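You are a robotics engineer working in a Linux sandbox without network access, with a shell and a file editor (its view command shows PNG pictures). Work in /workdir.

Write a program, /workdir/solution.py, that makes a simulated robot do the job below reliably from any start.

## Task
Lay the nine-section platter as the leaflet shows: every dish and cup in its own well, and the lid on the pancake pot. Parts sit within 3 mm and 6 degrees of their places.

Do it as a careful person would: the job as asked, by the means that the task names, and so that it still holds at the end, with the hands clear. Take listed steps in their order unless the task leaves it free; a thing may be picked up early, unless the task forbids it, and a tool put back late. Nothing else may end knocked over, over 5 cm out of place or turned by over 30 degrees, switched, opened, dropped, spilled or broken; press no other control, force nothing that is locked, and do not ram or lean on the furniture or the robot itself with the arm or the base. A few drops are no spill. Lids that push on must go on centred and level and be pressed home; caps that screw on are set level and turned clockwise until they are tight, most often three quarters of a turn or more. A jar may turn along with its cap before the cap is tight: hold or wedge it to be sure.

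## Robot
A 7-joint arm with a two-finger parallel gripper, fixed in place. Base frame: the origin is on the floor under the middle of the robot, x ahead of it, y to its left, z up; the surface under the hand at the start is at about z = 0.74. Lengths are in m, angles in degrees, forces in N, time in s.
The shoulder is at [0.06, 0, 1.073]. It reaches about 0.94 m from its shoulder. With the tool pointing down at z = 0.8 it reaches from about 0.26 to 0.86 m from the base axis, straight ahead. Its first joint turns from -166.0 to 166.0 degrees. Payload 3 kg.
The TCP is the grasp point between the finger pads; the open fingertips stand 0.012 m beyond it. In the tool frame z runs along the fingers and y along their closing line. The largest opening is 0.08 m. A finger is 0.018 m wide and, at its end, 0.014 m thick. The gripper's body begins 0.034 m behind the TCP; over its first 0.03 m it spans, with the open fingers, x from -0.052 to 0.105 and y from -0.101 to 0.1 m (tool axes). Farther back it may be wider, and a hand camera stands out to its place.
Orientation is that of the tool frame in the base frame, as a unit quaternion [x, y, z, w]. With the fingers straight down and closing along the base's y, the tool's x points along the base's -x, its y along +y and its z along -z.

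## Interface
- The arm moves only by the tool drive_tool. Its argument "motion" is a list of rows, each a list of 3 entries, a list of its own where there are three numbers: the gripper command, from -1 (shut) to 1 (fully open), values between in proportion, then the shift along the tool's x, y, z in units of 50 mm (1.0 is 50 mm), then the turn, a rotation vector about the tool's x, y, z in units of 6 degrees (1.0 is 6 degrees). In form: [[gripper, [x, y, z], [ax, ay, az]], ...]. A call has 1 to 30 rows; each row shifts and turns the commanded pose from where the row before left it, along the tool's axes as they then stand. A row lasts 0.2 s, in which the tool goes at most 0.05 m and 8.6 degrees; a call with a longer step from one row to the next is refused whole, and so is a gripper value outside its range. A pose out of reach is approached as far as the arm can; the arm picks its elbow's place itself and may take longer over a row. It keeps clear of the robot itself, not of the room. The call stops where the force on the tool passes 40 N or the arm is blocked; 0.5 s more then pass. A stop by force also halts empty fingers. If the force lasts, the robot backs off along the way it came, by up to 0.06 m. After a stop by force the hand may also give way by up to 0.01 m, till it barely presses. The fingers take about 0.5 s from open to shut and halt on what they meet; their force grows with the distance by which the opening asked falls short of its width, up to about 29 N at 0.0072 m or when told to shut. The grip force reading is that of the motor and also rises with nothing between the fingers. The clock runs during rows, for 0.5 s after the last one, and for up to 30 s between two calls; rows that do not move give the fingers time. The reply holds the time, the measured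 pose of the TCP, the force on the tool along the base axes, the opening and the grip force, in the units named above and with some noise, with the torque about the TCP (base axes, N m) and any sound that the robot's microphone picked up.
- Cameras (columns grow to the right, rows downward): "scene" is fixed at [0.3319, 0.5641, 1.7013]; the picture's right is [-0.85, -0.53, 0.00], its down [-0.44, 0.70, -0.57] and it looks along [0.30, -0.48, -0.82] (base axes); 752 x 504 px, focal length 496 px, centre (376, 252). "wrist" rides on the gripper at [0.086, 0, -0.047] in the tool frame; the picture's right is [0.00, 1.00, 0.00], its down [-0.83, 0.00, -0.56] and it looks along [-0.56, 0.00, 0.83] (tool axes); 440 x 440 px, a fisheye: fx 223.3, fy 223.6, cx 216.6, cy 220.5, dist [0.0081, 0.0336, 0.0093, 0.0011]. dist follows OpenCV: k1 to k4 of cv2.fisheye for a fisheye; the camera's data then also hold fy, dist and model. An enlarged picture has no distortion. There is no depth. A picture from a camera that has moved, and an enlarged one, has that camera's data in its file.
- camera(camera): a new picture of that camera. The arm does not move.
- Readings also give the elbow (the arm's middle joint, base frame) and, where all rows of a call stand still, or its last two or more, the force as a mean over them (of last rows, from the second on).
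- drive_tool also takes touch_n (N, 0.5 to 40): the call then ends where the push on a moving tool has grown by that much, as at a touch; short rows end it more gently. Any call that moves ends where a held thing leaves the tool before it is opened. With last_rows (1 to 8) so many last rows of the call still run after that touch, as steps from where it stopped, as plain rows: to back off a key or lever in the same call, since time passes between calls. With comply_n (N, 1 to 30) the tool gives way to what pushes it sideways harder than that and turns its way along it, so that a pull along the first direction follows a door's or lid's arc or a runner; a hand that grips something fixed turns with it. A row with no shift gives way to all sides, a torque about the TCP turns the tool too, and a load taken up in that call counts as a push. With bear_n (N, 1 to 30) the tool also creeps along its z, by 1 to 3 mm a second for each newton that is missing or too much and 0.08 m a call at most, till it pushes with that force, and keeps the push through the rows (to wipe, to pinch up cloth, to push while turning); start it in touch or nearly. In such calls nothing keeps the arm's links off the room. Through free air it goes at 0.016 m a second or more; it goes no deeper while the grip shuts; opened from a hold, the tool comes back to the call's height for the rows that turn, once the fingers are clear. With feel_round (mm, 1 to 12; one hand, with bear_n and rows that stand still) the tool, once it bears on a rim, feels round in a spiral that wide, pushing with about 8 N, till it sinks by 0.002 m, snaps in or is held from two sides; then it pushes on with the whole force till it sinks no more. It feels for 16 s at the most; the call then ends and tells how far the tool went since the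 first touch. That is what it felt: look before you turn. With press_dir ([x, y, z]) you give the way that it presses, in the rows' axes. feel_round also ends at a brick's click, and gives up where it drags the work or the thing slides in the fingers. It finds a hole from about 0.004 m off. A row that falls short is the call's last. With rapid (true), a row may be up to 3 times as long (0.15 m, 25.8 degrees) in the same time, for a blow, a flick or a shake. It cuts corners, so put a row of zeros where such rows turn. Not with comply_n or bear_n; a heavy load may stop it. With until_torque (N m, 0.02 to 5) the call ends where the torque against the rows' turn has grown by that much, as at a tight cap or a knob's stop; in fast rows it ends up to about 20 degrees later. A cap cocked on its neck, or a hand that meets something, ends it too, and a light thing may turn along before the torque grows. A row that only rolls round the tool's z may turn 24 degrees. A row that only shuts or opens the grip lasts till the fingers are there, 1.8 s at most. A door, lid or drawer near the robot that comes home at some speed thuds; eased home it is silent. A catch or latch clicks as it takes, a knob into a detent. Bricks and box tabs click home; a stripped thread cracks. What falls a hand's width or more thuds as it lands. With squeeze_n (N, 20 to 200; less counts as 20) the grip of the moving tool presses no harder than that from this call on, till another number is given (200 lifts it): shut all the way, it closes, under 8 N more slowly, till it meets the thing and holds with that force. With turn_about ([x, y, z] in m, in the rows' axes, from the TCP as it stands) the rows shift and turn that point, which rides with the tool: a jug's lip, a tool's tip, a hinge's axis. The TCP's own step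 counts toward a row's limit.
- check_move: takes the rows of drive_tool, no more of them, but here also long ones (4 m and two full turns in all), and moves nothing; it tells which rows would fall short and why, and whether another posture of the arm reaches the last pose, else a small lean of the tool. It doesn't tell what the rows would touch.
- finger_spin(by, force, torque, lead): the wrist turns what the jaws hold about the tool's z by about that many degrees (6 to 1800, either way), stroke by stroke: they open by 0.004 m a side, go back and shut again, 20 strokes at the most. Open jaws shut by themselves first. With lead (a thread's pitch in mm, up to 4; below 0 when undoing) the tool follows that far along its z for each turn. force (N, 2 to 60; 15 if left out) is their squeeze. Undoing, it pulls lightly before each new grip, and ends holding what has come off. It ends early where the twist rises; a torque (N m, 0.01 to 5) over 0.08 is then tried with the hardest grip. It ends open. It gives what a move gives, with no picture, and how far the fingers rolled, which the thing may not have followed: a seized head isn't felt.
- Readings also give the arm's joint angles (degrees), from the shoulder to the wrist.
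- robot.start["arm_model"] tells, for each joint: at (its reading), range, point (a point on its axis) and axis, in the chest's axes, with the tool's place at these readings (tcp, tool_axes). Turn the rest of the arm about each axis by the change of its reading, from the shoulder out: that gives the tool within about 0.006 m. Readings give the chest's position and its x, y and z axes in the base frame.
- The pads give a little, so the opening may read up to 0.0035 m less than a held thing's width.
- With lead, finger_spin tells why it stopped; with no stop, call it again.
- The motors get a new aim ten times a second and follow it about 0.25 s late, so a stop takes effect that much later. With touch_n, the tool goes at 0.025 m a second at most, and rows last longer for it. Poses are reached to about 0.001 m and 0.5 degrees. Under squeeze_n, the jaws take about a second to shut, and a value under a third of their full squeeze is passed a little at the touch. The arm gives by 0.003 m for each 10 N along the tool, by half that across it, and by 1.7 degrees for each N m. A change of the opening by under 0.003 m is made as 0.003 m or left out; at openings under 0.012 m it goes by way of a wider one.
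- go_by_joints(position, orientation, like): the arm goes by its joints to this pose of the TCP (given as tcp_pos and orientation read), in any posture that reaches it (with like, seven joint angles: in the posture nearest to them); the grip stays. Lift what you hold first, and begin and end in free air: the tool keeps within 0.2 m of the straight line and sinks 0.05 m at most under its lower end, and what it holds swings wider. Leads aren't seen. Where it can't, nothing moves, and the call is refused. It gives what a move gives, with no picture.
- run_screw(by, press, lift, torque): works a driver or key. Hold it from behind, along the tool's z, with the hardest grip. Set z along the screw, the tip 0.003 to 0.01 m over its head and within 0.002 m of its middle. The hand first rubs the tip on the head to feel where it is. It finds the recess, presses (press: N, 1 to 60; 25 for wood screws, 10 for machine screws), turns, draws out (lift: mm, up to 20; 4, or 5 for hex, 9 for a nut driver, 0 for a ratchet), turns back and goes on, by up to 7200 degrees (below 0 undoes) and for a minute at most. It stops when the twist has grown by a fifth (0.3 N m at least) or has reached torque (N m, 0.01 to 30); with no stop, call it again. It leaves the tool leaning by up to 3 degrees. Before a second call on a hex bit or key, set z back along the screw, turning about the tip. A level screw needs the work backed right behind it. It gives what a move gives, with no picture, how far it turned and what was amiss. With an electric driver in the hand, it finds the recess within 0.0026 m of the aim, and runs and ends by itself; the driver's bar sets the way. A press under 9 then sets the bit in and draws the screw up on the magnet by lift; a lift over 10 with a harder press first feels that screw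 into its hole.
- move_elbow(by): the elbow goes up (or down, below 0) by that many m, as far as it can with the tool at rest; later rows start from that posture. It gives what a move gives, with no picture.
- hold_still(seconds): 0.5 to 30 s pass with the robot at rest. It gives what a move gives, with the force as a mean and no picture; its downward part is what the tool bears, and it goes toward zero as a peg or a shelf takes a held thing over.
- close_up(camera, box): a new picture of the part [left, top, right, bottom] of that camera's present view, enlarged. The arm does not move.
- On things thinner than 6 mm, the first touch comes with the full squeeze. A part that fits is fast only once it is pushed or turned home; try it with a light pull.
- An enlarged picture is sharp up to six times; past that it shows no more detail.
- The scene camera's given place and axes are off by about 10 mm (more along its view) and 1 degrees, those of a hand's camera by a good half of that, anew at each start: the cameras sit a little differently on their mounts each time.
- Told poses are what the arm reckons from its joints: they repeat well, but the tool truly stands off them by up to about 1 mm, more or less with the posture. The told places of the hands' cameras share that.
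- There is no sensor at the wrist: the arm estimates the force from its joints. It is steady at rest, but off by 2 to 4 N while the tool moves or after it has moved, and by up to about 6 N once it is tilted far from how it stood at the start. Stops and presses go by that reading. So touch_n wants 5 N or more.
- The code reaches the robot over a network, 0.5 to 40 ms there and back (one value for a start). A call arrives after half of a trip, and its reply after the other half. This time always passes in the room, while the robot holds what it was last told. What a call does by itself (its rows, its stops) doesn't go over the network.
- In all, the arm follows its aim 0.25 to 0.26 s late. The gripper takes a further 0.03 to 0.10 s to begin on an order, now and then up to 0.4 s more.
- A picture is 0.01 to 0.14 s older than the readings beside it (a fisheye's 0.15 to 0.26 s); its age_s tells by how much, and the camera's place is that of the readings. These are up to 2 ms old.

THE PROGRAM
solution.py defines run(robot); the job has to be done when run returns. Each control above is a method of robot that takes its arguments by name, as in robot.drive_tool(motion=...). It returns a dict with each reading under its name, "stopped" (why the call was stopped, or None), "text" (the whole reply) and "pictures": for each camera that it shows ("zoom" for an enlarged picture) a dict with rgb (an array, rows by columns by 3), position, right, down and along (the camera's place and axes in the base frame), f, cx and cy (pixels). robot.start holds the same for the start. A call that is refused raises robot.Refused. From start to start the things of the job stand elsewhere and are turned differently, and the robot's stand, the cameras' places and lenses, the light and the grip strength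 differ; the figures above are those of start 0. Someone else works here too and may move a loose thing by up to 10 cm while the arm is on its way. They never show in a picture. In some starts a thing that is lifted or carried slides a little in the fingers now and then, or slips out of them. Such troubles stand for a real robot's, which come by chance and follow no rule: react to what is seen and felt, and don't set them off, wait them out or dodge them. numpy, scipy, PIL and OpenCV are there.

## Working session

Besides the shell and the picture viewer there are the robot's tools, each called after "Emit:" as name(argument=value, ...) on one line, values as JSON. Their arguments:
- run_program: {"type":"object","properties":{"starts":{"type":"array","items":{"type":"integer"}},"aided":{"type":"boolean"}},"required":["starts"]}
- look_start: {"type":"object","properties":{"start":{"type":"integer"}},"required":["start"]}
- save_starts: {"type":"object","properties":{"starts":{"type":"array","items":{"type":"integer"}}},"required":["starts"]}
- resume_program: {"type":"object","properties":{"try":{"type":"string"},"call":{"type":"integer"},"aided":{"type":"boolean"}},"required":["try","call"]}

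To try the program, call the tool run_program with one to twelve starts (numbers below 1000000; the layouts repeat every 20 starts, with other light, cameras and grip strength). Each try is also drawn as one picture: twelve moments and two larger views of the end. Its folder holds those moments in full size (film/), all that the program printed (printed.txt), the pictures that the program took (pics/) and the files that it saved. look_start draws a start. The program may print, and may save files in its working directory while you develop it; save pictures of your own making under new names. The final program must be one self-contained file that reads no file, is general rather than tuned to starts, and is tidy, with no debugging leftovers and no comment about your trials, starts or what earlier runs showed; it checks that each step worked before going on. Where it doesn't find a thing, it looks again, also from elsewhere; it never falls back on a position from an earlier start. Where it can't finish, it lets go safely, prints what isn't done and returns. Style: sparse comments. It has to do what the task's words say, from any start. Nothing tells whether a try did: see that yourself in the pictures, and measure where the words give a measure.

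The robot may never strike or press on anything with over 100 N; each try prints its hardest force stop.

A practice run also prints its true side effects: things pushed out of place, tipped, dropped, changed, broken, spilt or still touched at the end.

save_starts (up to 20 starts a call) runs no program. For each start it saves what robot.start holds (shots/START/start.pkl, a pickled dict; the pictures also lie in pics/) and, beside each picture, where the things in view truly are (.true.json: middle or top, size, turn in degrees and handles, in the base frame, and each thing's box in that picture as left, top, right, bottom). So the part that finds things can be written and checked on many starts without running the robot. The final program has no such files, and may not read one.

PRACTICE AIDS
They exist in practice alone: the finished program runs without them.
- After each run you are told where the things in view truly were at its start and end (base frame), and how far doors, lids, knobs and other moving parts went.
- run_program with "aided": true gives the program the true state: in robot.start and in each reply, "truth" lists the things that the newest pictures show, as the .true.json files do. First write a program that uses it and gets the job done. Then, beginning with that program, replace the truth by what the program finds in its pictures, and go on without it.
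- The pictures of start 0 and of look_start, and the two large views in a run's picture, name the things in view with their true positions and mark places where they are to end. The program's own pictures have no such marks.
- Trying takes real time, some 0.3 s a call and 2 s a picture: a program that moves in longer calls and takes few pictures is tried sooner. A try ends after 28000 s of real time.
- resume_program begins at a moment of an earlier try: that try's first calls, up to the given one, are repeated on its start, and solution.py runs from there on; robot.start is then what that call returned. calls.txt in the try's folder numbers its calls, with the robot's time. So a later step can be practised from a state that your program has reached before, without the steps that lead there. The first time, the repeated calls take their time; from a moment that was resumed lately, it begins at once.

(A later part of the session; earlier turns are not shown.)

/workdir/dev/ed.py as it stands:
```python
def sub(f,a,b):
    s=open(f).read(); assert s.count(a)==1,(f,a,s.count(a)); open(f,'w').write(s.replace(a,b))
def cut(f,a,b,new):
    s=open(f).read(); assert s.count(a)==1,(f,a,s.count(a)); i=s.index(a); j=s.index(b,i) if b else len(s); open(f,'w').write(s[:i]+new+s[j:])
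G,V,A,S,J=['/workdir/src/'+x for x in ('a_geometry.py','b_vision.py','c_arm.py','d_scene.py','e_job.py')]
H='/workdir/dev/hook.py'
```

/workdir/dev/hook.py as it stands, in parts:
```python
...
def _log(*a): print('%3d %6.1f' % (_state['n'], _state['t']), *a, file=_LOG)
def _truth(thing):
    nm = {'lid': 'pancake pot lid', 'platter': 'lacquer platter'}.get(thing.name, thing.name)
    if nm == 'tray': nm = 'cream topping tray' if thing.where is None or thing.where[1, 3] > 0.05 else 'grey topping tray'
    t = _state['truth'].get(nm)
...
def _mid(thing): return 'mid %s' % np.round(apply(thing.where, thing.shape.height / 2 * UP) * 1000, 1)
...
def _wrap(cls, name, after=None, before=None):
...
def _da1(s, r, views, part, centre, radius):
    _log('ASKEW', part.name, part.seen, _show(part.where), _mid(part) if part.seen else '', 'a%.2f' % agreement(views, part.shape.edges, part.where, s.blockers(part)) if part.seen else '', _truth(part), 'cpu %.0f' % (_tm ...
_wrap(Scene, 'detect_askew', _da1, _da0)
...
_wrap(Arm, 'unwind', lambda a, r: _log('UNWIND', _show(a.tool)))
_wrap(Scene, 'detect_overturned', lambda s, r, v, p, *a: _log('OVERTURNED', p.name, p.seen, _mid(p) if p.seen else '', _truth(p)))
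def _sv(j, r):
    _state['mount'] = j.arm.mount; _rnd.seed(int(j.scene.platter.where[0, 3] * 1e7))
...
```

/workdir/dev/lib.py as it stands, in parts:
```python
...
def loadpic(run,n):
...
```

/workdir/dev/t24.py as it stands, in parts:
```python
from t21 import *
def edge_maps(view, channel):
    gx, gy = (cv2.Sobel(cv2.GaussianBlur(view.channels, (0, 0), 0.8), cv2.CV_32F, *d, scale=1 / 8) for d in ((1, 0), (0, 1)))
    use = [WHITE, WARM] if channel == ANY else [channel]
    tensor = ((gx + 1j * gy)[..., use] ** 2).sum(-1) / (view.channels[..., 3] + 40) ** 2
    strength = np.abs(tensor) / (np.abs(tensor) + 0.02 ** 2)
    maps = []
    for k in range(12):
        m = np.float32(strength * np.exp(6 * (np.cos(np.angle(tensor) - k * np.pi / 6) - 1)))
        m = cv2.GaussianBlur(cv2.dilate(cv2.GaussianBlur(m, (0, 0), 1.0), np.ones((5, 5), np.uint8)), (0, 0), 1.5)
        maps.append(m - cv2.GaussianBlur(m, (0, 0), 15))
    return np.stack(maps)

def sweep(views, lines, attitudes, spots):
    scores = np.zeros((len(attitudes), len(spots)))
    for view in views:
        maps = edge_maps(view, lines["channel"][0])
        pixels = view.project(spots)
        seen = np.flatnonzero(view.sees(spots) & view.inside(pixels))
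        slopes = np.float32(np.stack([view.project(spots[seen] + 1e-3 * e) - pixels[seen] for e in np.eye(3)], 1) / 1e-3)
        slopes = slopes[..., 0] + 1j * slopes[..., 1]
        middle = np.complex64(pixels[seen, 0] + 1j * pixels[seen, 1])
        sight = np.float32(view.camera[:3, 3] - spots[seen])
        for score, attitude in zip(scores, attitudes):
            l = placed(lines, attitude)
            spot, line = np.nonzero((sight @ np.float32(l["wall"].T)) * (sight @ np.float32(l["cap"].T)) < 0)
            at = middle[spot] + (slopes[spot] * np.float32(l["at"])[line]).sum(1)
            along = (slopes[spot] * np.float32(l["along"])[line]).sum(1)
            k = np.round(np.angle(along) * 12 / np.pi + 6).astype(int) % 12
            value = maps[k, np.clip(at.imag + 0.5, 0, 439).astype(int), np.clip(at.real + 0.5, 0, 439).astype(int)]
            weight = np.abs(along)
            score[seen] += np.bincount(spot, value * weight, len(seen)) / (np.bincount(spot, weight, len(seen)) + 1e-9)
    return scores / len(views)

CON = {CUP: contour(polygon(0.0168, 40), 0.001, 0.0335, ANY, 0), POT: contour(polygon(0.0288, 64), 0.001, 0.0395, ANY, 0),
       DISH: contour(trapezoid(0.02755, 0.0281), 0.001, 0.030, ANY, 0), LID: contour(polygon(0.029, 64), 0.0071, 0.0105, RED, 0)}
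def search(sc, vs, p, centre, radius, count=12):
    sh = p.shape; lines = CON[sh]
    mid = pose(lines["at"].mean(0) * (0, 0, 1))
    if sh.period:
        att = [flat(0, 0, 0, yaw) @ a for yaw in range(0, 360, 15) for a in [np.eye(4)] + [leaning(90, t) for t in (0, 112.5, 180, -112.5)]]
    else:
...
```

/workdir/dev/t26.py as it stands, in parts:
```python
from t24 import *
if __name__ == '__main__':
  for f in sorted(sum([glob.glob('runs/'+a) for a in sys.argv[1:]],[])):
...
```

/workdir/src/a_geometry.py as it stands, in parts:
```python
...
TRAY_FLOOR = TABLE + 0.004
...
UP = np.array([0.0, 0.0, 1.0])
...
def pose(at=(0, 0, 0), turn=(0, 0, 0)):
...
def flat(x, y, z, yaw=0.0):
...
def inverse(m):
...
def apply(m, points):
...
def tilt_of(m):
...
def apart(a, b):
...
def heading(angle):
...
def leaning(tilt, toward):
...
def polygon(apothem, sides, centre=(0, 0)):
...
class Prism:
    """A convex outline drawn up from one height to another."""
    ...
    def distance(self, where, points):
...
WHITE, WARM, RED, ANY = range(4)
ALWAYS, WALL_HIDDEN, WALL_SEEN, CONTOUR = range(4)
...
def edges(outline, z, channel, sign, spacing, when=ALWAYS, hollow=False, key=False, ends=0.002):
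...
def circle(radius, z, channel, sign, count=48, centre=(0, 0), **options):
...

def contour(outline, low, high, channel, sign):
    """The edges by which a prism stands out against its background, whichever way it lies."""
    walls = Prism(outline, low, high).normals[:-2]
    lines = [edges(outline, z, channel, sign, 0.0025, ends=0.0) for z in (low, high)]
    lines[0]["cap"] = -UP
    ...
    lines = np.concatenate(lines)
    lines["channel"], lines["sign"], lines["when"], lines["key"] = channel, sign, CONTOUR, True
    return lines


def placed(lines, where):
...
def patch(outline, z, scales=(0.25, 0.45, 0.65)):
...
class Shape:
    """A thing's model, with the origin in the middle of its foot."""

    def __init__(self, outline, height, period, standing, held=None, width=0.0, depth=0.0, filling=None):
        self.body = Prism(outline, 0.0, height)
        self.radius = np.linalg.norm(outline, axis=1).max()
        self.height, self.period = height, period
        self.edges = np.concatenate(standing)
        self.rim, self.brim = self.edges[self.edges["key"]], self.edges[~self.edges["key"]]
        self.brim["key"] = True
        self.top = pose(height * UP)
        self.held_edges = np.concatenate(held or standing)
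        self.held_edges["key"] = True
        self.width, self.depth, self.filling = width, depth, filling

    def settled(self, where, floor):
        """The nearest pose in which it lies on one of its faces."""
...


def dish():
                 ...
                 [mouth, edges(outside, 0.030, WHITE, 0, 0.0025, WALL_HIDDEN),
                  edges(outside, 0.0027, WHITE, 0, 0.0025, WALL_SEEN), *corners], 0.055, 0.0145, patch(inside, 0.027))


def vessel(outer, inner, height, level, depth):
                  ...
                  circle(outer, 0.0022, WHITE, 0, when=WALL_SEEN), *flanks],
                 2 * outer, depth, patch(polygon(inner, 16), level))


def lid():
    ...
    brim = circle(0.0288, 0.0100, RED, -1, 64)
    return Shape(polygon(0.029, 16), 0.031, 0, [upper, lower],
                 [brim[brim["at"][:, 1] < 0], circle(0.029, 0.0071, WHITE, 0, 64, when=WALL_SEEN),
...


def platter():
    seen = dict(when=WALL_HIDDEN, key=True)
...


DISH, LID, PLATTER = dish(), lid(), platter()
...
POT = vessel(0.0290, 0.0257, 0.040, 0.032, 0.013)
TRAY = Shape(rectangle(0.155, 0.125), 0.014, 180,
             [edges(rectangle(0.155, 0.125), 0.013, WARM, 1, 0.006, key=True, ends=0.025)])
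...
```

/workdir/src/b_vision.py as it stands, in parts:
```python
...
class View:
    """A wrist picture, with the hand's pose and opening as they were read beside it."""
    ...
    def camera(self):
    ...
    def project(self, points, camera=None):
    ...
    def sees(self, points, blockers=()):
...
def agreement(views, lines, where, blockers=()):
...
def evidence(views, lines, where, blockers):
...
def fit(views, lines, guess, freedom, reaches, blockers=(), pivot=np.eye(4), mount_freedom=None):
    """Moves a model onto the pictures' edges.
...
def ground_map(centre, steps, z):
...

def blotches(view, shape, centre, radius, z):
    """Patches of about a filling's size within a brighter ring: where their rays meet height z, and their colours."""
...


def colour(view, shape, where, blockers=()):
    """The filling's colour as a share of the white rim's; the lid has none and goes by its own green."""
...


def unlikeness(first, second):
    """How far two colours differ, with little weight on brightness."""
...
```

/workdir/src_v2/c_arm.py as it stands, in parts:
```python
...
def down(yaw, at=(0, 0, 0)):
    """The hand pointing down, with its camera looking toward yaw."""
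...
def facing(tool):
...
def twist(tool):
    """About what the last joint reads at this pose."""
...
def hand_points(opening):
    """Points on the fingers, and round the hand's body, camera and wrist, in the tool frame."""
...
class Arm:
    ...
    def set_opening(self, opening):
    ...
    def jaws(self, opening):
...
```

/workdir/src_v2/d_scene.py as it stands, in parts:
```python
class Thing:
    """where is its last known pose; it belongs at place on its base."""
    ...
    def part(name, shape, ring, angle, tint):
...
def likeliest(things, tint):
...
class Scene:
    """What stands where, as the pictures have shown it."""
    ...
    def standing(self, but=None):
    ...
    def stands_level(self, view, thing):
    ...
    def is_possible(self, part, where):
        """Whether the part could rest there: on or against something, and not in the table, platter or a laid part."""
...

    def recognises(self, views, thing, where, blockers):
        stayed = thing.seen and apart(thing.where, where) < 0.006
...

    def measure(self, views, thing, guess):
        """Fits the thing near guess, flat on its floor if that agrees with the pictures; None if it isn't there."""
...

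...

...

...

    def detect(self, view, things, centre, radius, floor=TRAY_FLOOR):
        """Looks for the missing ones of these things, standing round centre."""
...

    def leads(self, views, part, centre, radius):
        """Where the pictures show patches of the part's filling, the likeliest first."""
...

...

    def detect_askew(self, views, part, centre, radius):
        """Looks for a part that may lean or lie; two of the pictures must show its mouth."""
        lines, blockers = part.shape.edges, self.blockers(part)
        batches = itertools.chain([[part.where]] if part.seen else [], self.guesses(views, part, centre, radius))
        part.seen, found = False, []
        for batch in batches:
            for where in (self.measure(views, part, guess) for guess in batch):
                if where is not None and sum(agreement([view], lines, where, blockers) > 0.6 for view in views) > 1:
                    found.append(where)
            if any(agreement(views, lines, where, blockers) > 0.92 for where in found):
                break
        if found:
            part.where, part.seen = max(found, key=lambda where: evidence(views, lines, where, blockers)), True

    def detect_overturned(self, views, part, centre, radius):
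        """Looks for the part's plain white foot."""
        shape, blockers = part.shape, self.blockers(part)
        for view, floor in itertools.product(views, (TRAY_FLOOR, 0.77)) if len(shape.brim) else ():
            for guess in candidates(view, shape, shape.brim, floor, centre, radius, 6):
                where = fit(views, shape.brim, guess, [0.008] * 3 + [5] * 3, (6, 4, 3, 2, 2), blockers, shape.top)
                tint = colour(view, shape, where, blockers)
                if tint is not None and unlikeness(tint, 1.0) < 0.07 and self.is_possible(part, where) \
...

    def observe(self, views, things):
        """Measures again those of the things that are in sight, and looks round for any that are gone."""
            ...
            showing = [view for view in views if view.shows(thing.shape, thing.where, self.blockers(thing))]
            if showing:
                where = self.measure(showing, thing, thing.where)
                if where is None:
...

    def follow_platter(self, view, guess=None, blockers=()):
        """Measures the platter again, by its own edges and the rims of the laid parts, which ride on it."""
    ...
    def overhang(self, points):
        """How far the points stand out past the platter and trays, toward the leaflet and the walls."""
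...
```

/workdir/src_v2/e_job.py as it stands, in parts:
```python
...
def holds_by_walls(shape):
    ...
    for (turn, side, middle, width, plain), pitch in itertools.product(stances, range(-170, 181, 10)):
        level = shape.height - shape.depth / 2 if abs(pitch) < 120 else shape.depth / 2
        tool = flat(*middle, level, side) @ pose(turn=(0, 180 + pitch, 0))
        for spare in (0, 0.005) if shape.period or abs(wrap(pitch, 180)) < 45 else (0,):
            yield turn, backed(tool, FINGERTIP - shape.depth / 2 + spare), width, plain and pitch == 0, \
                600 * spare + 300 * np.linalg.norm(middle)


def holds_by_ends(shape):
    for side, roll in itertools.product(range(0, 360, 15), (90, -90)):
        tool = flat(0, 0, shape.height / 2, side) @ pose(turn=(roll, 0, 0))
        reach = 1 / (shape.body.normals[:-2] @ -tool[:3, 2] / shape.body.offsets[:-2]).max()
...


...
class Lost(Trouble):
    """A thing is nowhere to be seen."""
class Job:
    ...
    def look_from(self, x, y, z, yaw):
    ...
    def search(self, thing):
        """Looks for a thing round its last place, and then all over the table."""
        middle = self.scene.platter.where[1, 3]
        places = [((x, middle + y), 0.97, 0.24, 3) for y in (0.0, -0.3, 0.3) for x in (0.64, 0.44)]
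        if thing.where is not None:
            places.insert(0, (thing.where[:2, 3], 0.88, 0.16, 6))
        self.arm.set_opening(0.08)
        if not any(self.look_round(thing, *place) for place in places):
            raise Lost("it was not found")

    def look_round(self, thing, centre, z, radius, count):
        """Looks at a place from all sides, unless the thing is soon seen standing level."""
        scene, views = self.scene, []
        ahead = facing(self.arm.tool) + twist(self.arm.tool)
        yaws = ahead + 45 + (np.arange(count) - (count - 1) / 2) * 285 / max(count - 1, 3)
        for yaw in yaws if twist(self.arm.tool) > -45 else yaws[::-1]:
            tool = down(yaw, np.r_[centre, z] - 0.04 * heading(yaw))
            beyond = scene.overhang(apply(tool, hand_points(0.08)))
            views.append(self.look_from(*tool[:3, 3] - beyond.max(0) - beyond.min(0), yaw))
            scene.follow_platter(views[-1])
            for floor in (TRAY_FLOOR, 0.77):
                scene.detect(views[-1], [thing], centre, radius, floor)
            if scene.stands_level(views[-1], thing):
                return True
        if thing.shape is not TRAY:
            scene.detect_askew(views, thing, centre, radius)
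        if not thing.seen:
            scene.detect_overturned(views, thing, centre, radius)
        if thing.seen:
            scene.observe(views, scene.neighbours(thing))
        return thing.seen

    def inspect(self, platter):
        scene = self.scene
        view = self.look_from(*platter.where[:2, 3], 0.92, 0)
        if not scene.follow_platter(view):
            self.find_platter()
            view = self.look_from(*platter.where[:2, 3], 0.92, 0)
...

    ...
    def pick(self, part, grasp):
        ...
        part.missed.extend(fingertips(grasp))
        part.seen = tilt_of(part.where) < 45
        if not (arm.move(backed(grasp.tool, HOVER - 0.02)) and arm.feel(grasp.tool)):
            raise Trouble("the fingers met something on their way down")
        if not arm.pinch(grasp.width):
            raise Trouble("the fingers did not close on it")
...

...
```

View /workdir/dev/o.png

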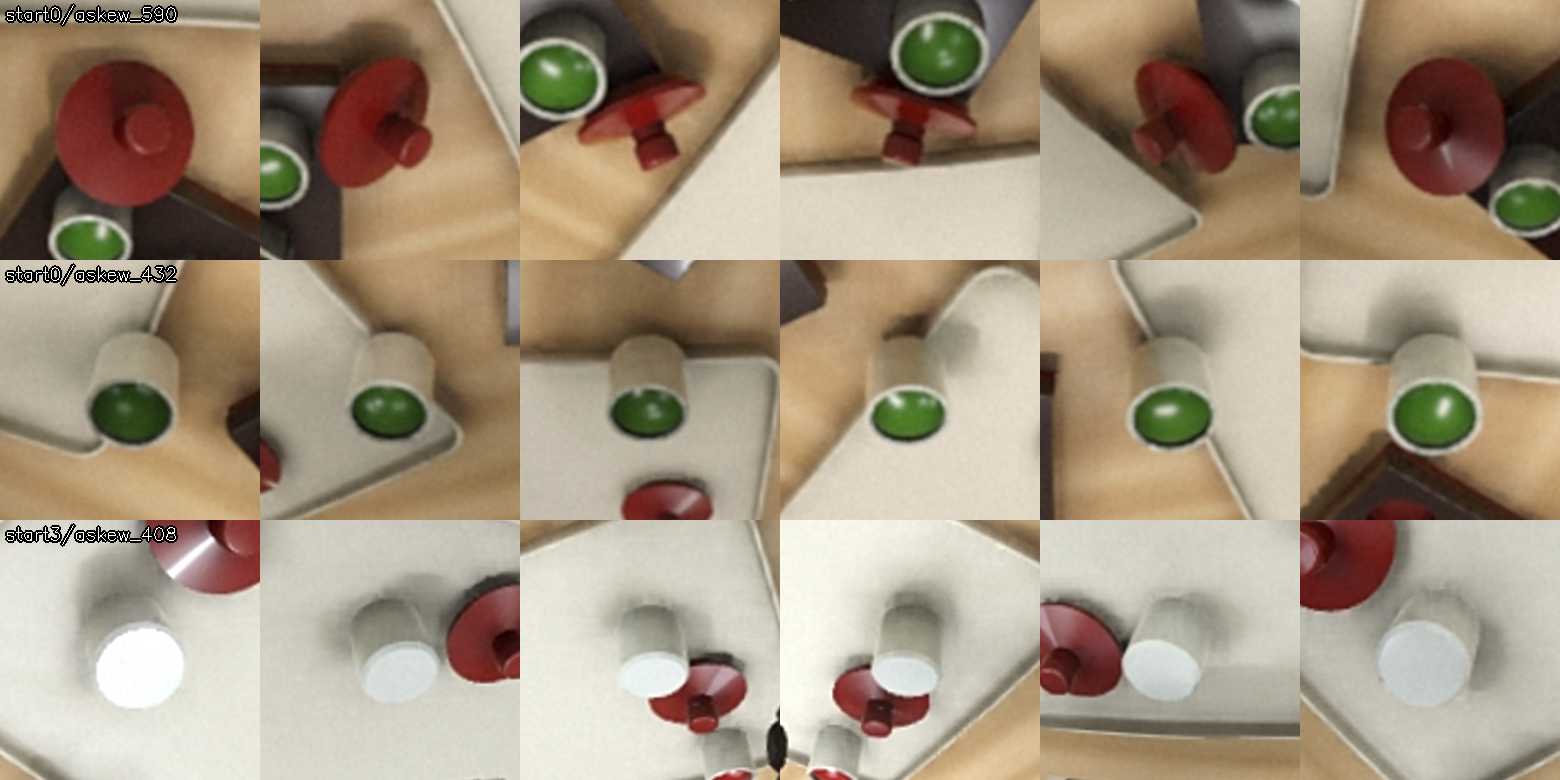

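```bash
cd /workdir; cat > dev/e3.py <<'EOF'
from ed import *
cut(G,'''    """A thing's model, with the origin in the middle of its foot."""''','    def settled(','''    """A thing's model, with the origin in the middle of its foot."""

    def __init__(self, outline, height, period, standing, held=(), askew=(), width=0.0, depth=0.0, filling=None):
        self.body = Prism(outline, 0.0, height)
        self.radius = np.linalg.norm(outline, axis=1).max()
        self.height, self.period = height, period
        self.edges = np.concatenate(standing)
        self.rim = self.edges[self.edges["key"]]
        self.held_edges, self.askew_edges = np.concatenate(held or standing), np.concatenate(askew or standing)
        self.held_edges["key"] = self.askew_edges["key"] = True
        self.top = pose(height * UP)
        self.middle = pose(self.askew_edges["at"][:, 2].min() / 2 * UP + self.rim["at"][:, 2].max() / 2 * UP)
        self.width, self.depth, self.filling = width, depth, filling

''')
sub(G,'''    lines["channel"], lines["sign"], lines["when"], lines["key"] = channel, sign, CONTOUR, True
''','''    lines["channel"], lines["when"] = channel, CONTOUR
''')
sub(G,'def contour(outline, low, high, channel, sign):','def contour(outline, low, high, channel=ANY):')
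sub(G,'edges(outline, z, channel, sign, 0.0025, ends=0.0) for z','edges(outline, z, channel, 0, 0.0025, ends=0.0) for z')
sub(G,'''                  edges(outside, 0.0027, WHITE, 0, 0.0025, WALL_SEEN), *corners], 0.055, 0.0145, patch(inside, 0.027))
''','''                  edges(outside, 0.0027, WHITE, 0, 0.0025, WALL_SEEN), *corners],
                 [contour(outside, 0.0015, 0.030), mouth], 0.055, 0.0145, patch(inside, 0.027))
''')
sub(G,'''                 2 * outer, depth, patch(polygon(inner, 16), level))
''','''                 [contour(polygon(outer - 0.0002, 48), 0.001, height - 0.0005), mouth],
                 2 * outer, depth, patch(polygon(inner, 16), level))
''')
cut(G,'''    return Shape(polygon(0.029, 16), 0.031, 0, [upper, lower],''','def platter','''    shape = Shape(polygon(0.029, 16), 0.031, 0, [upper, lower],
                  [brim[brim["at"][:, 1] < 0], circle(0.029, 0.0071, WHITE, 0, 64, when=WALL_SEEN),
                   circle(0.0084, 0.0307, RED, -1, 32, when=WALL_HIDDEN)],
                  [contour(polygon(0.029, 64), 0.0071, 0.0105, RED), circle(0.0084, 0.0307, ANY, 0, 32)],
                  0.0175, 0.014, patch(polygon(0.029, 16), 0.012, (0.55, 0.7, 0.85)))
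    shape.body.corners = np.vstack([circle(radius, z, RED, 0, 16)["at"]
                                    for radius, z in ((0.025, 0.0), (0.029, 0.009), (0.0087, 0.031))])
    return shape


''')
cut(V,'def blotches(','def colour(','''def edge_maps(view, channel):
    """For twelve directions: how much more of such an edge lies near each pixel than in its wider surroundings."""
    smooth = cv2.GaussianBlur(view.channels, (0, 0), 0.8)
    gx, gy = (cv2.Sobel(smooth, cv2.CV_32F, *d, scale=1 / 8) for d in ((1, 0), (0, 1)))
    slope = (gx + 1j * gy)[..., [WHITE, WARM] if channel == ANY else [channel]] / (smooth[..., 3:] + 40)
    squared = (slope ** 2).sum(-1)
    strength = np.abs(squared) / (np.abs(squared) + 0.02 ** 2)
    for angle in np.arange(12) * np.pi / 6:
        near = cv2.GaussianBlur(np.float32(strength * np.exp(6 * np.cos(np.angle(squared) - angle) - 6)), (0, 0), 1.0)
        near = cv2.GaussianBlur(cv2.dilate(near, np.ones((5, 5), np.uint8)), (0, 0), 1.5)
        yield near - cv2.GaussianBlur(near, (0, 0), 15)


def rough_fits(views, lines, attitudes, spots):
    """How well the model meets the pictures' edges, for each attitude at each spot."""
    scores = np.zeros((len(attitudes), len(spots)))
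    for view in views:
        maps = np.stack(list(edge_maps(view, lines["channel"][0])))
        seen = view.sees(spots)
        pixels = view.project(spots[seen] + np.vstack([np.zeros(3), 1e-3 * np.eye(3)])[:, None]) @ (1, 1j)
        middles, slopes = pixels[0] + 0.5 + 0.5j, (pixels[1:] - pixels[0]).T / 1e-3
        sight = view.camera[:3, 3] - spots[seen]
        for score, attitude in zip(scores, attitudes):
            turned = placed(lines, attitude)
            wall, cap = (sight @ turned[face].T > 0 for face in ("wall", "cap"))
            spot, line = np.nonzero(cap != (wall & (lines["when"] == CONTOUR)))
            at = middles[spot] + (slopes @ turned["at"].T)[spot, line]
            along = (slopes @ turned["along"].T)[spot, line]
            found = maps[np.round(np.angle(along) * 12 / np.pi + 6).astype(int) % 12,
                         at.imag.astype(int).clip(0, maps.shape[1] - 1), at.real.astype(int).clip(0, maps.shape[2] - 1)]
            total, length = (np.bincount(spot, w * np.abs(along), len(sight)) for w in (found, 1))
            score[seen] += total / (length + 1e-9)
    return scores / len(views)


def sweep(views, shape, spots):
    """The best few poses of a shape that may lean, lie or be overturned, with its middle at one of these spots."""
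    attitudes = [flat(0, 0, 0, yaw) @ leaning(tilt, toward) @ inverse(shape.middle)
                 for tilt, step in ((0, 360), (22, 60), (45, 30), (68, 24), (90, 20))
                 for toward in range(0, 360, step) for yaw in range(0, shape.period or 1, 20)]
    scores = rough_fits(views, shape.askew_edges[::5], attitudes[::19 if shape.period else 1], spots)
    spots = spots[np.argsort(-scores.max(0))[:300]]
    scores = rough_fits(views, shape.askew_edges[::3], attitudes, spots)
    for _ in range(3):
        near = np.linalg.norm(spots - spots[scores.max(0).argmax()], axis=1) < 0.015
        for best in np.argsort(-scores[:, near].max(1))[:8 if shape.period else 2]:
            if scores[best, near].max() > THRESH:
                LOG.append(scores[best, near].max())
                where = pose(spots[near][scores[best, near].argmax()]) @ attitudes[best]
                yield from (where, where @ shape.middle @ pose(turn=(180, 0, 0)) @ inverse(shape.middle))
        scores[:, near] = -1


THRESH, LOG = 0.12, []


''')
cut(S,'    def leads(self','    def observe(self','''    def detect_askew(self, views, part, centre, radius):
        """Looks for a part by its contour in several pictures."""
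        shape, lines, blockers = part.shape, part.shape.askew_edges, self.blockers(part)
        spots = np.vstack([ground_map(centre, np.arange(-radius, radius, 0.006), z).reshape(-1, 3)
                           for z in np.arange(0.748, 0.81, 0.008)])
        taken = [self.platter.solid] + [other.solid for other in self.standing(part) if other.seen]
        room = np.min([body.distance(where, spots) for body, where in taken], axis=0)
        resting = np.minimum(room, spots[:, 2] - TRAY_FLOOR) < shape.radius + 0.008
        spots = spots[(room > 0) & resting & (np.linalg.norm(spots[:, :2] - centre, axis=1) < radius)]
        blockers = [self.platter.solid, *[other.solid for other in self.standing(part) if other.seen]]
        fits = [fit(views, lines, guess, [0.008] * 3 + [15] * 3, (8, 6, 5, 4, 3, 2, 2), blockers, shape.middle)
                for guess in [part.where] * part.seen + list(sweep(views, shape, spots))]
        part.seen = False
        self.dbg = [(evidence(views, lines, w, blockers), agreement(views, lines, w, blockers), LOG[i // 2], w) for i, w in enumerate(fits)]; LOG.clear()
        for where in sorted(fits, key=lambda where: -evidence(views, lines, where, blockers)):
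            if agreement(views, lines, where, blockers) > 0.6 and self.is_possible(part, where) \\
                    and (tilt_of(where) > 60 or self.has_its_colour(views, part, where, blockers)):
                part.where, part.seen = where, True
                return

''')
cut(S,'    def recognises(self','    def measure(self','''    def has_its_colour(self, views, part, where, blockers):
        clearest = max(views, key=lambda view: evidence([view], part.shape.edges, where, blockers))
        tint = colour(clearest, part.shape, where, blockers)
        alike = [other for other in self.parts if other.shape is part.shape]
        return likeliest(alike, tint) is part and unlikeness(tint, part.tint) < 0.35

    def recognises(self, views, thing, where, blockers):
        stayed = thing.seen and apart(thing.where, where) < 0.006
        if agreement(views, thing.shape.edges, where, blockers) < (0.72 if stayed else 0.8):
            return False
        return stayed or thing.shape is TRAY \\
            or self.has_its_colour(views, thing, where, blockers) and self.is_possible(thing, where)

''')
EOF
cd dev; python3 e3.py; cd ..; cat > dev/t21.py <<'EOF'
# replay of the askew searches: t21.py glob...
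from lib import *
import time
def load(f):
    d=pickle.load(open(f,'rb')); sc=Scene(); by={t.name:t for t in [sc.platter]+sc.parts}
    for name,where,place,seen,laid,missed in d['things']:
        if name=='tray': t=Thing('tray',TRAY); sc.trays.append(t); t.place=place
        else: t=by[name]
        t.where,t.seen,t.laid,t.missed=where,seen,laid,missed
    vs=[View(loadpic(os.path.dirname(f),n),tool,o,d['mount']) for n,tool,o in d['views']]
    return d,sc,by,vs
def truth(d,p): return d['truth'].get('pancake pot lid' if p.name=='lid' else p.name)
def one(f):
    cv2.setNumThreads(1)
    d,sc,by,vs=load(f); p=by[d['part']]; p.seen=False; t=time.time(); T=truth(d,p)
    sc.detect_askew(vs,p,d['centre'],d['radius'])
    err=lambda w: 1000*np.linalg.norm(apply(w,p.shape.height/2*UP)-T['centre']) if T else -1
    out='%s %-9s v%d '%(f[7:-4].replace('_start','s').replace('askew_',''),p.name[:9],len(vs))
    if T: out+='t%-3d off%3.0f '%(T['tilt'],1000*np.linalg.norm(np.array(T['centre'][:2])-d['centre']))
    out+='FOUND t%.0f e%.0f'%(tilt_of(p.where),err(p.where)) if p.seen else '-'
    if hasattr(sc,'dbg'):
        seen=[]
        for ev,a,s,w in sorted(sc.dbg,key=lambda r:-r[0]):
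            if not any(abs(ev-e)<4 and apart(w,u)<0.002 for e,u in seen) and len(seen)<3:
                seen.append((ev,w)); out+=' | ev%.0f a%.2f s%.2f t%.0f e%.0f%s'%(ev,a,s,tilt_of(w),err(w),'' if sc.is_possible(p,w) else ' imp')
    return out+' %.0fs'%(time.time()-t)
if __name__=='__main__':
  import multiprocessing
  with multiprocessing.Pool(2) as pool:
    for o in pool.imap(one,sorted(sum([glob.glob('runs/'+a) for a in sys.argv[1:]],[]))): print(o,flush=True)
EOF
OMP_NUM_THREADS=1 OPENBLAS_NUM_THREADS=1 python3 dev/t21.py '012_start*/askew*'
```

```text
2s0/110 egg yolk  v6 t20  off 15 FOUND t20 e1 | ev279 a0.74 s0.19 t20 e1 | ev89 a0.62 s0.25 t158 e3 | ev75 a0.60 s0.21 t159 e3 20s
2s0/148 beef dish v6 t30  off 17 FOUND t30 e1 | ev359 a0.81 s0.20 t30 e1 | ev195 a0.78 s0.25 t152 e2 | ev188 a0.77 s0.19 t152 e2 21s
2s0/225 cabbage d v6 t32  off 11 FOUND t32 e1 | ev370 a0.84 s0.17 t32 e1 | ev248 a0.88 s0.18 t149 e2 | ev124 a0.61 s0.20 t31 e1 20s
2s0/263 pepper di v6 t34  off 34 FOUND t33 e1 | ev380 a0.87 s0.19 t33 e1 | ev357 a0.86 s0.20 t33 e1 | ev340 a0.92 s0.15 t0 e85 21s
2s0/311 mushroom  v6 t13  off  6 FOUND t13 e1 | ev363 a0.84 s0.21 t13 e1 | ev337 a0.82 s0.15 t14 e1 | ev138 a0.74 s0.26 t161 e2 21s
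2s0/350 bean past v6 t77  off 26 FOUND t77 e1 | ev184 a0.89 s0.30 t77 e1 | ev144 a0.80 s0.32 t101 e2 | ev-23 a0.45 s0.17 t109 e8 11s
2s0/392 bean past v6 t90  off 20 FOUND t90 e1 | ev154 a0.81 s0.28 t90 e1 | ev138 a0.78 s0.28 t92 e2 | ev14 a0.57 s0.19 t120 e108 10s
2s0/432 pesto cup v6 t0   off 22 FOUND t1 e2 | ev145 a0.69 s0.33 t1 e2 | ev30 a0.56 s0.33 t174 e3 | ev22 a0.55 s0.23 t178 e3 9s
2s0/533 pancake p v6 t90  off 55 FOUND t90 e1 | ev290 a0.85 s0.39 t90 e1 | ev278 a0.80 s0.15 t90 e0 | ev-89 a0.40 s0.14 t90 e5 19s
2s0/539 pancake p v3 t90  off191 FOUND t89 e2 | ev148 a0.82 s0.28 t89 e2 | ev136 a0.86 s0.49 t91 e1 | ev-56 a0.36 s0.27 t119 e14 20s
2s0/590 lid       v6 t41  off 22 FOUND t42 e2 | ev163 a0.82 s0.33 t42 e2 | ev124 a0.83 s0.26 t138 e15 | ev3 a0.51 s0.18 t139 e20 imp 6s
2s0/621 bean past v6 t90  off 37 FOUND t92 e2 | ev102 a0.72 s0.22 t92 e2 | ev87 a0.63 s0.22 t85 e2 | ev-34 a0.43 s0.20 t141 e44 imp 9s
2s0/627 bean past v3 t90  off283 - | ev26 a0.74 s0.30 t125 e214 imp | ev19 a0.66 s0.28 t144 e219 imp | ev12 a0.65 s0.24 t42 e376 imp 11s
2s0/656 bean past v6 t90  off231 - | ev29 a0.64 s0.17 t146 e336 imp | ev17 a0.56 s0.14 t98 e324 | ev16 a0.55 s0.17 t35 e336 imp 10s
2s0/662 bean past v3 t90  off283 - | ev17 a0.72 s0.29 t137 e168 imp | ev14 a0.64 s0.29 t43 e168 imp | ev12 a0.62 s0.27 t110 e214 imp 11s
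2s0/668 bean past v3 t90  off273 FOUND t145 e312 | ev34 a0.82 s0.26 t156 e218 imp | ev23 a0.65 s0.24 t145 e312 | ev22 a0.93 s0.26 t146 e222 imp 10s
2s0/674 bean past v3 t90  off121 FOUND t93 e3 | ev98 a0.85 s0.32 t93 e3 | ev89 a0.88 s0.32 t86 e3 | ev57 a0.67 s0.34 t98 e7 9s
2s0/690 bean past v6 t90  off196 - | ev21 a0.57 s0.21 t134 e220 imp | ev20 a0.56 s0.13 t140 e193 imp | ev-5 a0.48 s0.15 t86 e189 10s
2s0/719 bean past v6 t90  off227 - | ev33 a0.66 s0.15 t149 e230 imp | ev11 a0.53 s0.19 t134 e214 imp | ev3 a0.51 s0.13 t90 e219 9s
2s0/733 bean past v6 t90  off243 - | ev22 a0.59 s0.14 t114 e234 imp | ev16 a0.58 s0.16 t149 e229 imp | ev12 a0.54 s0.13 t78 e197 imp 9s
2s0/749 bean past v6 t90  off198 - | ev32 a0.59 s0.13 t140 e191 | ev20 a0.57 s0.20 t134 e220 imp | ev20 a0.56 s0.20 t136 e211 imp 10s
2s0/755 bean past v3 t90  off283 - | ev10 a0.76 s0.25 t98 e168 imp | ev10 a0.69 s0.25 t80 e168 imp | ev8 a0.62 s0.29 t44 e166 imp 11s
2s0/761 bean past v3 t90  off273 FOUND t145 e313 | ev40 a0.79 s0.24 t8 e386 imp | ev33 a0.93 s0.26 t163 e220 imp | ev20 a0.64 s0.25 t145 e313 10s
2s0/767 bean past v3 t90  off121 FOUND t93 e3 | ev93 a0.83 s0.32 t93 e3 | ev85 a0.87 s0.41 t87 e3 | ev41 a0.63 s0.34 t98 e7 9s
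2s0/797 bean past v6 t90  off232 - | ev43 a0.67 s0.17 t138 e331 imp | ev31 a0.63 s0.15 t149 e230 imp | ev6 a0.52 s0.14 t107 e233 imp 9s
2s3/157 beef dish v6 t0   off 20 FOUND t0 e1 | ev352 a0.80 s0.19 t0 e1 | ev120 a0.67 s0.19 t178 e1 | ev116 a0.67 s0.19 t177 e2 21s
2s3/223 cabbage d v6 t13  off 27 FOUND t14 e1 | ev367 a0.81 s0.21 t14 e1 | ev140 a0.70 s0.25 t164 e1 | ev126 a0.61 s0.22 t11 e1 20s
2s3/289 mushroom  v6 t30  off 24 FOUND t31 e1 | ev404 a0.87 s0.18 t31 e1 | ev252 a0.86 s0.24 t150 e1 | ev216 a0.82 s0.18 t150 e1 20s
2s3/337 bean past v6 t90  off 50 FOUND t92 e1 | ev195 a0.90 s0.38 t92 e1 | ev175 a0.86 s0.38 t91 e1 | ev-33 a0.43 s0.20 t97 e9 10s
2s3/343 bean past v3 t90  off170 FOUND t91 e1 | ev76 a0.81 s0.40 t91 e1 | ev66 a0.85 s0.40 t93 e1 | ev58 a0.81 s0.32 t96 e1 11s
2s3/359 bean past v6 t90  off166 FOUND t144 e105 | ev41 a0.62 s0.17 t144 e105 | ev15 a0.54 s0.14 t137 e104 | ev12 a0.56 s0.21 t121 e187 imp 11s
2s3/408 pesto cup v6 t180 off 63 FOUND t179 e2 | ev76 a0.66 s0.12 t179 e2 | ev-67 a0.41 s0.25 t1 e2 | ev-100 a0.28 s0.16 t99 e12 imp 8s
2s3/414 pesto cup v3 t180 off391 - | ev30 a0.69 s0.27 t161 e476 imp | ev18 a0.66 s0.32 t123 e284 imp | ev14 a0.62 s0.31 t132 e281 imp 11s
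2s3/430 pesto cup v6 t180 off313 - | ev28 a0.60 s0.15 t142 e434 | ev22 a0.54 s0.17 t45 e286 imp | ev15 a0.57 s0.21 t120 e284 imp 11s
2s3/436 pesto cup v3 t180 off391 - | ev27 a0.67 s0.30 t133 e292 imp | ev20 a0.68 s0.29 t123 e283 imp | ev10 a0.53 s0.30 t45 e293 imp 11s
2s3/442 pesto cup v3 t180 off300 - | ev76 a0.88 s0.28 t5 e465 imp | ev29 a0.76 s0.28 t118 e283 imp | ev22 a0.61 s0.28 t62 e283 imp 10s
2s3/507 mustard c v6 t90  off 46 FOUND t91 e1 | ev190 a0.85 s0.32 t91 e1 | ev158 a0.78 s0.33 t90 e1 | ev-40 a0.44 s0.18 t82 e10 imp 10s
2s3/513 mustard c v3 t90  off259 - | ev26 a0.70 s0.29 t125 e270 imp | ev23 a0.94 s0.29 t132 e394 imp | ev19 a0.89 s0.27 t134 e395 imp 11s
2s3/519 mustard c v3 t90  off288 - | ev81 a0.91 s0.27 t5 e119 imp | ev32 a0.79 s0.27 t118 e403 imp | ev23 a0.97 s0.25 t139 e313 imp 10s
2s3/525 mustard c v3 t90  off 77 FOUND t88 e1 | ev133 a0.91 s0.37 t88 e1 | ev85 a0.86 s0.37 t88 e1 | ev21 a0.59 s0.24 t128 e14 imp 10s
2s3/575 pancake p v6 t0   off 33 FOUND t0 e2 | ev320 a0.80 s0.35 t0 e2 | ev314 a0.79 s0.24 t0 e2 | ev238 a0.80 s0.35 t180 e2 18s
```

```bash
cd /workdir; cat > dev/e4.py <<'EOF'
from ed import *
cut(V,'''    for _ in range(3):
        near = np.linalg.norm(spots''','def colour(','''    flip = shape.middle @ pose(turn=(180, 0, 0)) @ inverse(shape.middle)
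    for _ in range(3):
        near = np.linalg.norm(spots - spots[scores.max(0).argmax()], axis=1) < 0.015
        yield [pose(spots[near][scores[best, near].argmax()]) @ attitudes[best] @ side for side in (np.eye(4), flip)
               for best in np.argsort(-scores[:, near].max(1))[:10 if shape.period else 3]]
        scores[:, near] = -1


''')
sub(V,'"""The best few poses of a shape that may lean, lie or be overturned, with its middle at one of these spots."""',
 '"""For each of the three best spots for a shape\'s middle, its likeliest poses, leaning, lying or overturned."""')
cut(S,'    def detect_askew(self','    def observe(self','''    def detect_askew(self, views, part, centre, radius):
        """Looks for a part by its contour in several pictures."""
        shape, lines = part.shape, part.shape.askew_edges
        blockers = [self.platter.solid] + [other.solid for other in self.standing(part) if other.seen]
        spots = np.vstack([ground_map(centre, np.arange(-radius, radius, 0.006), z).reshape(-1, 3)
                           for z in np.arange(0.748, 0.81, 0.008)])
        room = np.min([body.distance(where, spots) for body, where in blockers], axis=0)
        resting = (room > 0) & (np.minimum(room, spots[:, 2] - TRAY_FLOOR) < shape.radius + 0.008)
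        spots = spots[resting & (np.linalg.norm(spots[:, :2] - centre, axis=1) < radius)]

        def merit(where):
            return evidence(views, lines, where, blockers)

        fits = [max((fit(views, lines, guess, [0.008] * 3 + [15] * 3, (8, 6, 5, 4, 3, 2, 2), blockers, shape.middle)
                     for guess in guesses), key=merit) for guesses in sweep(views, shape, spots)]
        fits += [part.where] * part.seen
        fits.sort(key=merit, reverse=True)
        self.dbg = [(merit(w), agreement(views, lines, w, blockers), 0, w) for w in fits]
        part.seen = False
        for rank, where in enumerate(fits):
            outdone = any(apart(where @ shape.middle, better @ shape.middle) < 0.015 for better in fits[:rank])
            if merit(where) > 9 * len(views) and not outdone and self.is_possible(part, where) \\
                    and (tilt_of(where) > 60 or self.has_its_colour(views, part, where, blockers)):
                part.where, part.seen = where, True
                return

''')
sub(S,'''            if showing:
''','''            if showing and tilt_of(thing.where) < 50:
''')
cut(J,'''        middle = self.scene.platter.where[1, 3]
''','    def inspect(','''        middle = self.scene.platter.where[1, 3]
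        places = [((x, middle + y), 0.97, 0.24, 3) for y in (0.0, -0.3, 0.3) for x in (0.64, 0.44)]
        if thing.where is not None:
            places.insert(0, (thing.where[:2, 3], 0.88, 0.16, 6))
        self.arm.set_opening(0.08)
        for centre, *ring in places:
            self.look_round(thing, centre, *ring)
            if thing.seen and tilt_of(thing.where) > 50:
                found = (thing.where @ thing.shape.middle)[:2, 3]
                if np.linalg.norm(found - centre) > 0.025:
                    self.look_round(thing, found, 0.87, 0.06, 6)
            if thing.seen:
                return
        raise Lost("it was not found")

    def look_round(self, thing, centre, z, radius, count):
        """Looks at a place from all sides, unless the thing is soon seen standing level."""
        scene, views = self.scene, []
        ahead = facing(self.arm.tool) + twist(self.arm.tool)
        yaws = ahead + 45 + (np.arange(count) - (count - 1) / 2) * 285 / max(count - 1, 3)
        for yaw in yaws if twist(self.arm.tool) > -45 else yaws[::-1]:
            tool = down(yaw, np.r_[centre, z] - 0.05 * heading(yaw))
            beyond = scene.overhang(apply(tool, hand_points(0.08)))
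            views.append(self.look_from(*tool[:3, 3] - beyond.max(0) - beyond.min(0), yaw))
            scene.follow_platter(views[-1])
            for floor in (TRAY_FLOOR, 0.77):
                scene.detect(views[-1], [thing], centre, radius, floor)
            if scene.stands_level(views[-1], thing):
                return
        if thing.shape is not TRAY:
            scene.observe(views, [part for part in scene.standing(thing) if not part.laid
                                  and np.linalg.norm(part.where[:2, 3] - centre) < radius])
            scene.detect_askew(views, thing, centre, radius)

''')
sub(J,'''        level = shape.height - shape.depth / 2 if abs(pitch) < 120 else shape.depth / 2
''','''        level = shape.height - shape.depth / 2
        if abs(pitch) > 95:
            level, width = shape.depth / 2, POT.width if shape is LID else width
''')
sub(J,'''    for side, roll in itertools.product(range(0, 360, 15), (90, -90)):
''','''    for side, roll in itertools.product(range(0, 360, 15), () if shape is LID else (90, -90)):
''')
sub(J,'''        part.seen = tilt_of(part.where) < 45
        part.missed.clear()
        arm.jaws(opening)
''','''        part.seen = apart(part.where, part.target) < 0.005
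        part.missed.clear()
        arm.jaws(opening)
''')
sub(H,"_wrap(Scene, 'detect_overturned', lambda s, r, v, p, *a: _log('OVERTURNED', p.name, p.seen, _mid(p) if p.seen else '', _truth(p)))\n","")
sub(H,"'a%.2f' % agreement(views, part.shape.edges, part.where, s.blockers(part)) if part.seen else ''","'a%.2f ev%.0f' % (agreement(views, part.shape.askew_edges, part.where, s.blockers(part)), evidence(views, part.shape.askew_edges, part.where, s.blockers(part))) if part.seen else ''")
EOF
cd dev; python3 e4.py; cd ..; OMP_NUM_THREADS=1 OPENBLAS_NUM_THREADS=1 python3 dev/t21.py '012_start*/askew*' | cut -c1-110
```

```text
2s0/110 egg yolk  v6 t20  off 15 FOUND t20 e1 | ev279 a0.74 s0.00 t20 e1 | ev-6 a0.49 s0.00 t141 e25 | ev-36 a
2s0/148 beef dish v6 t30  off 17 FOUND t30 e1 | ev359 a0.81 s0.00 t30 e1 | ev15 a0.53 s0.00 t144 e65 imp | ev1
2s0/225 cabbage d v6 t32  off 11 FOUND t32 e1 | ev370 a0.84 s0.00 t32 e1 | ev75 a0.67 s0.00 t138 e101 | ev22 a
2s0/263 pepper di v6 t34  off 34 FOUND t33 e1 | ev380 a0.87 s0.00 t33 e1 | ev340 a0.92 s0.00 t0 e85 | ev53 a0.
2s0/311 mushroom  v6 t13  off  6 FOUND t13 e1 | ev364 a0.84 s0.00 t13 e1 | ev36 a0.59 s0.00 t153 e153 imp | ev
2s0/350 bean past v6 t77  off 26 FOUND t77 e1 | ev185 a0.89 s0.00 t77 e1 | ev-30 a0.43 s0.00 t141 e26 imp 10s
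2s0/392 bean past v6 t90  off 20 FOUND t90 e1 | ev154 a0.81 s0.00 t90 e1 | ev14 a0.57 s0.00 t120 e108 | ev-35 
2s0/432 pesto cup v6 t0   off 22 FOUND t1 e2 | ev145 a0.69 s0.00 t1 e2 | ev-4 a0.48 s0.00 t98 e77 imp | ev-76 
2s0/533 pancake p v6 t90  off 55 FOUND t90 e1 | ev290 a0.85 s0.00 t90 e1 | ev-89 a0.40 s0.00 t90 e5 19s
2s0/539 pancake p v3 t90  off191 FOUND t89 e2 | ev148 a0.82 s0.00 t89 e2 20s
2s0/590 lid       v6 t41  off 22 FOUND t42 e2 | ev163 a0.82 s0.00 t42 e2 | ev3 a0.51 s0.00 t139 e20 imp | ev-8
2s0/621 bean past v6 t90  off 37 FOUND t92 e2 | ev103 a0.72 s0.00 t92 e2 | ev-34 a0.43 s0.00 t141 e44 imp 9s
2s0/627 bean past v3 t90  off283 - | ev27 a0.73 s0.00 t124 e214 imp | ev17 a0.60 s0.00 t72 e167 imp | ev12 a0.
2s0/656 bean past v6 t90  off231 - | ev29 a0.64 s0.00 t146 e336 imp | ev15 a0.59 s0.00 t144 e267 imp | ev5 a0.
2s0/662 bean past v3 t90  off283 - | ev17 a0.64 s0.00 t121 e213 imp | ev17 a0.72 s0.00 t137 e168 imp | ev14 a0
2s0/668 bean past v3 t90  off273 - | ev38 a0.89 s0.00 t165 e219 imp | ev27 a0.94 s0.00 t139 e277 imp | ev23 a0
2s0/674 bean past v3 t90  off121 FOUND t93 e3 | ev98 a0.85 s0.00 t93 e3 | ev-10 a0.45 s0.00 t91 e324 9s
2s0/690 bean past v6 t90  off196 - | ev21 a0.57 s0.00 t134 e220 imp | ev20 a0.56 s0.00 t140 e193 imp | ev-26 a
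2s0/719 bean past v6 t90  off227 - | ev33 a0.65 s0.00 t149 e230 imp | ev11 a0.53 s0.00 t134 e214 imp | ev-12 a
2s0/733 bean past v6 t90  off243 - | ev30 a0.64 s0.00 t149 e241 imp | ev13 a0.55 s0.00 t95 e191 | ev-13 a0.45 
2s0/749 bean past v6 t90  off198 - | ev32 a0.59 s0.00 t140 e191 | ev21 a0.56 s0.00 t136 e211 imp | ev-39 a0.42
2s0/755 bean past v3 t90  off283 - | ev53 a0.82 s0.00 t9 e175 imp | ev10 a0.76 s0.00 t98 e168 imp | ev-1 a0.49
2s0/761 bean past v3 t90  off273 FOUND t98 e319 | ev40 a0.79 s0.00 t8 e386 imp | ev33 a0.93 s0.00 t163 e220 im
2s0/767 bean past v3 t90  off121 FOUND t93 e3 | ev93 a0.83 s0.00 t93 e3 | ev26 a0.67 s0.00 t95 e159 imp 9s
2s0/797 bean past v6 t90  off232 - | ev43 a0.67 s0.00 t138 e331 imp | ev29 a0.63 s0.00 t149 e230 imp | ev-0 a0
2s3/157 beef dish v6 t0   off 20 FOUND t0 e1 | ev352 a0.80 s0.00 t0 e1 | ev113 a0.60 s0.00 t1 e55 | ev29 a0.57
2s3/223 cabbage d v6 t13  off 27 FOUND t14 e1 | ev367 a0.81 s0.00 t14 e1 | ev41 a0.58 s0.00 t140 e143 imp | ev
2s3/289 mushroom  v6 t30  off 24 FOUND t31 e1 | ev406 a0.87 s0.00 t31 e1 | ev42 a0.60 s0.00 t147 e126 imp | ev
2s3/337 bean past v6 t90  off 50 FOUND t92 e1 | ev196 a0.90 s0.00 t92 e1 | ev-39 a0.41 s0.00 t139 e124 imp 10s
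2s3/343 bean past v3 t90  off170 FOUND t92 e2 | ev78 a0.81 s0.00 t92 e2 | ev25 a0.69 s0.00 t125 e186 imp 11s
2s3/359 bean past v6 t90  off166 - | ev41 a0.62 s0.00 t144 e105 | ev12 a0.54 s0.00 t151 e10 | ev12 a0.56 s0.00
2s3/408 pesto cup v6 t180 off 63 FOUND t179 e2 | ev76 a0.66 s0.00 t179 e2 | ev-80 a0.33 s0.00 t117 e9 imp 9s
2s3/414 pesto cup v3 t180 off391 - | ev30 a0.69 s0.00 t161 e476 imp | ev24 a0.67 s0.00 t136 e283 imp | ev-4 a0
2s3/430 pesto cup v6 t180 off313 - | ev28 a0.60 s0.00 t142 e434 | ev22 a0.54 s0.00 t45 e286 imp | ev15 a0.57 s
2s3/436 pesto cup v3 t180 off391 - | ev27 a0.67 s0.00 t133 e292 imp | ev20 a0.63 s0.00 t127 e483 imp | ev0 a0.
2s3/442 pesto cup v3 t180 off300 - | ev80 a0.88 s0.00 t5 e465 imp | ev34 a0.86 s0.00 t94 e287 imp | ev11 a0.55
2s3/507 mustard c v6 t90  off 46 FOUND t91 e1 | ev191 a0.85 s0.00 t91 e1 | ev-40 a0.44 s0.00 t82 e10 imp | ev-
2s3/513 mustard c v3 t90  off259 - | ev26 a0.70 s0.00 t125 e270 imp | ev23 a0.94 s0.00 t132 e394 imp | ev12 a0
2s3/519 mustard c v3 t90  off288 - | ev82 a0.90 s0.00 t4 e118 imp | ev32 a0.79 s0.00 t118 e403 imp | ev23 a0.9
2s3/525 mustard c v3 t90  off 77 FOUND t88 e1 | ev134 a0.91 s0.00 t88 e1 | ev6 a0.54 s0.00 t126 e98 10s
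2s3/575 pancake p v6 t0   off 33 FOUND t0 e2 | ev320 a0.80 s0.00 t0 e2 | ev5 a0.51 s0.00 t102 e14 | ev-79 a0.3
```

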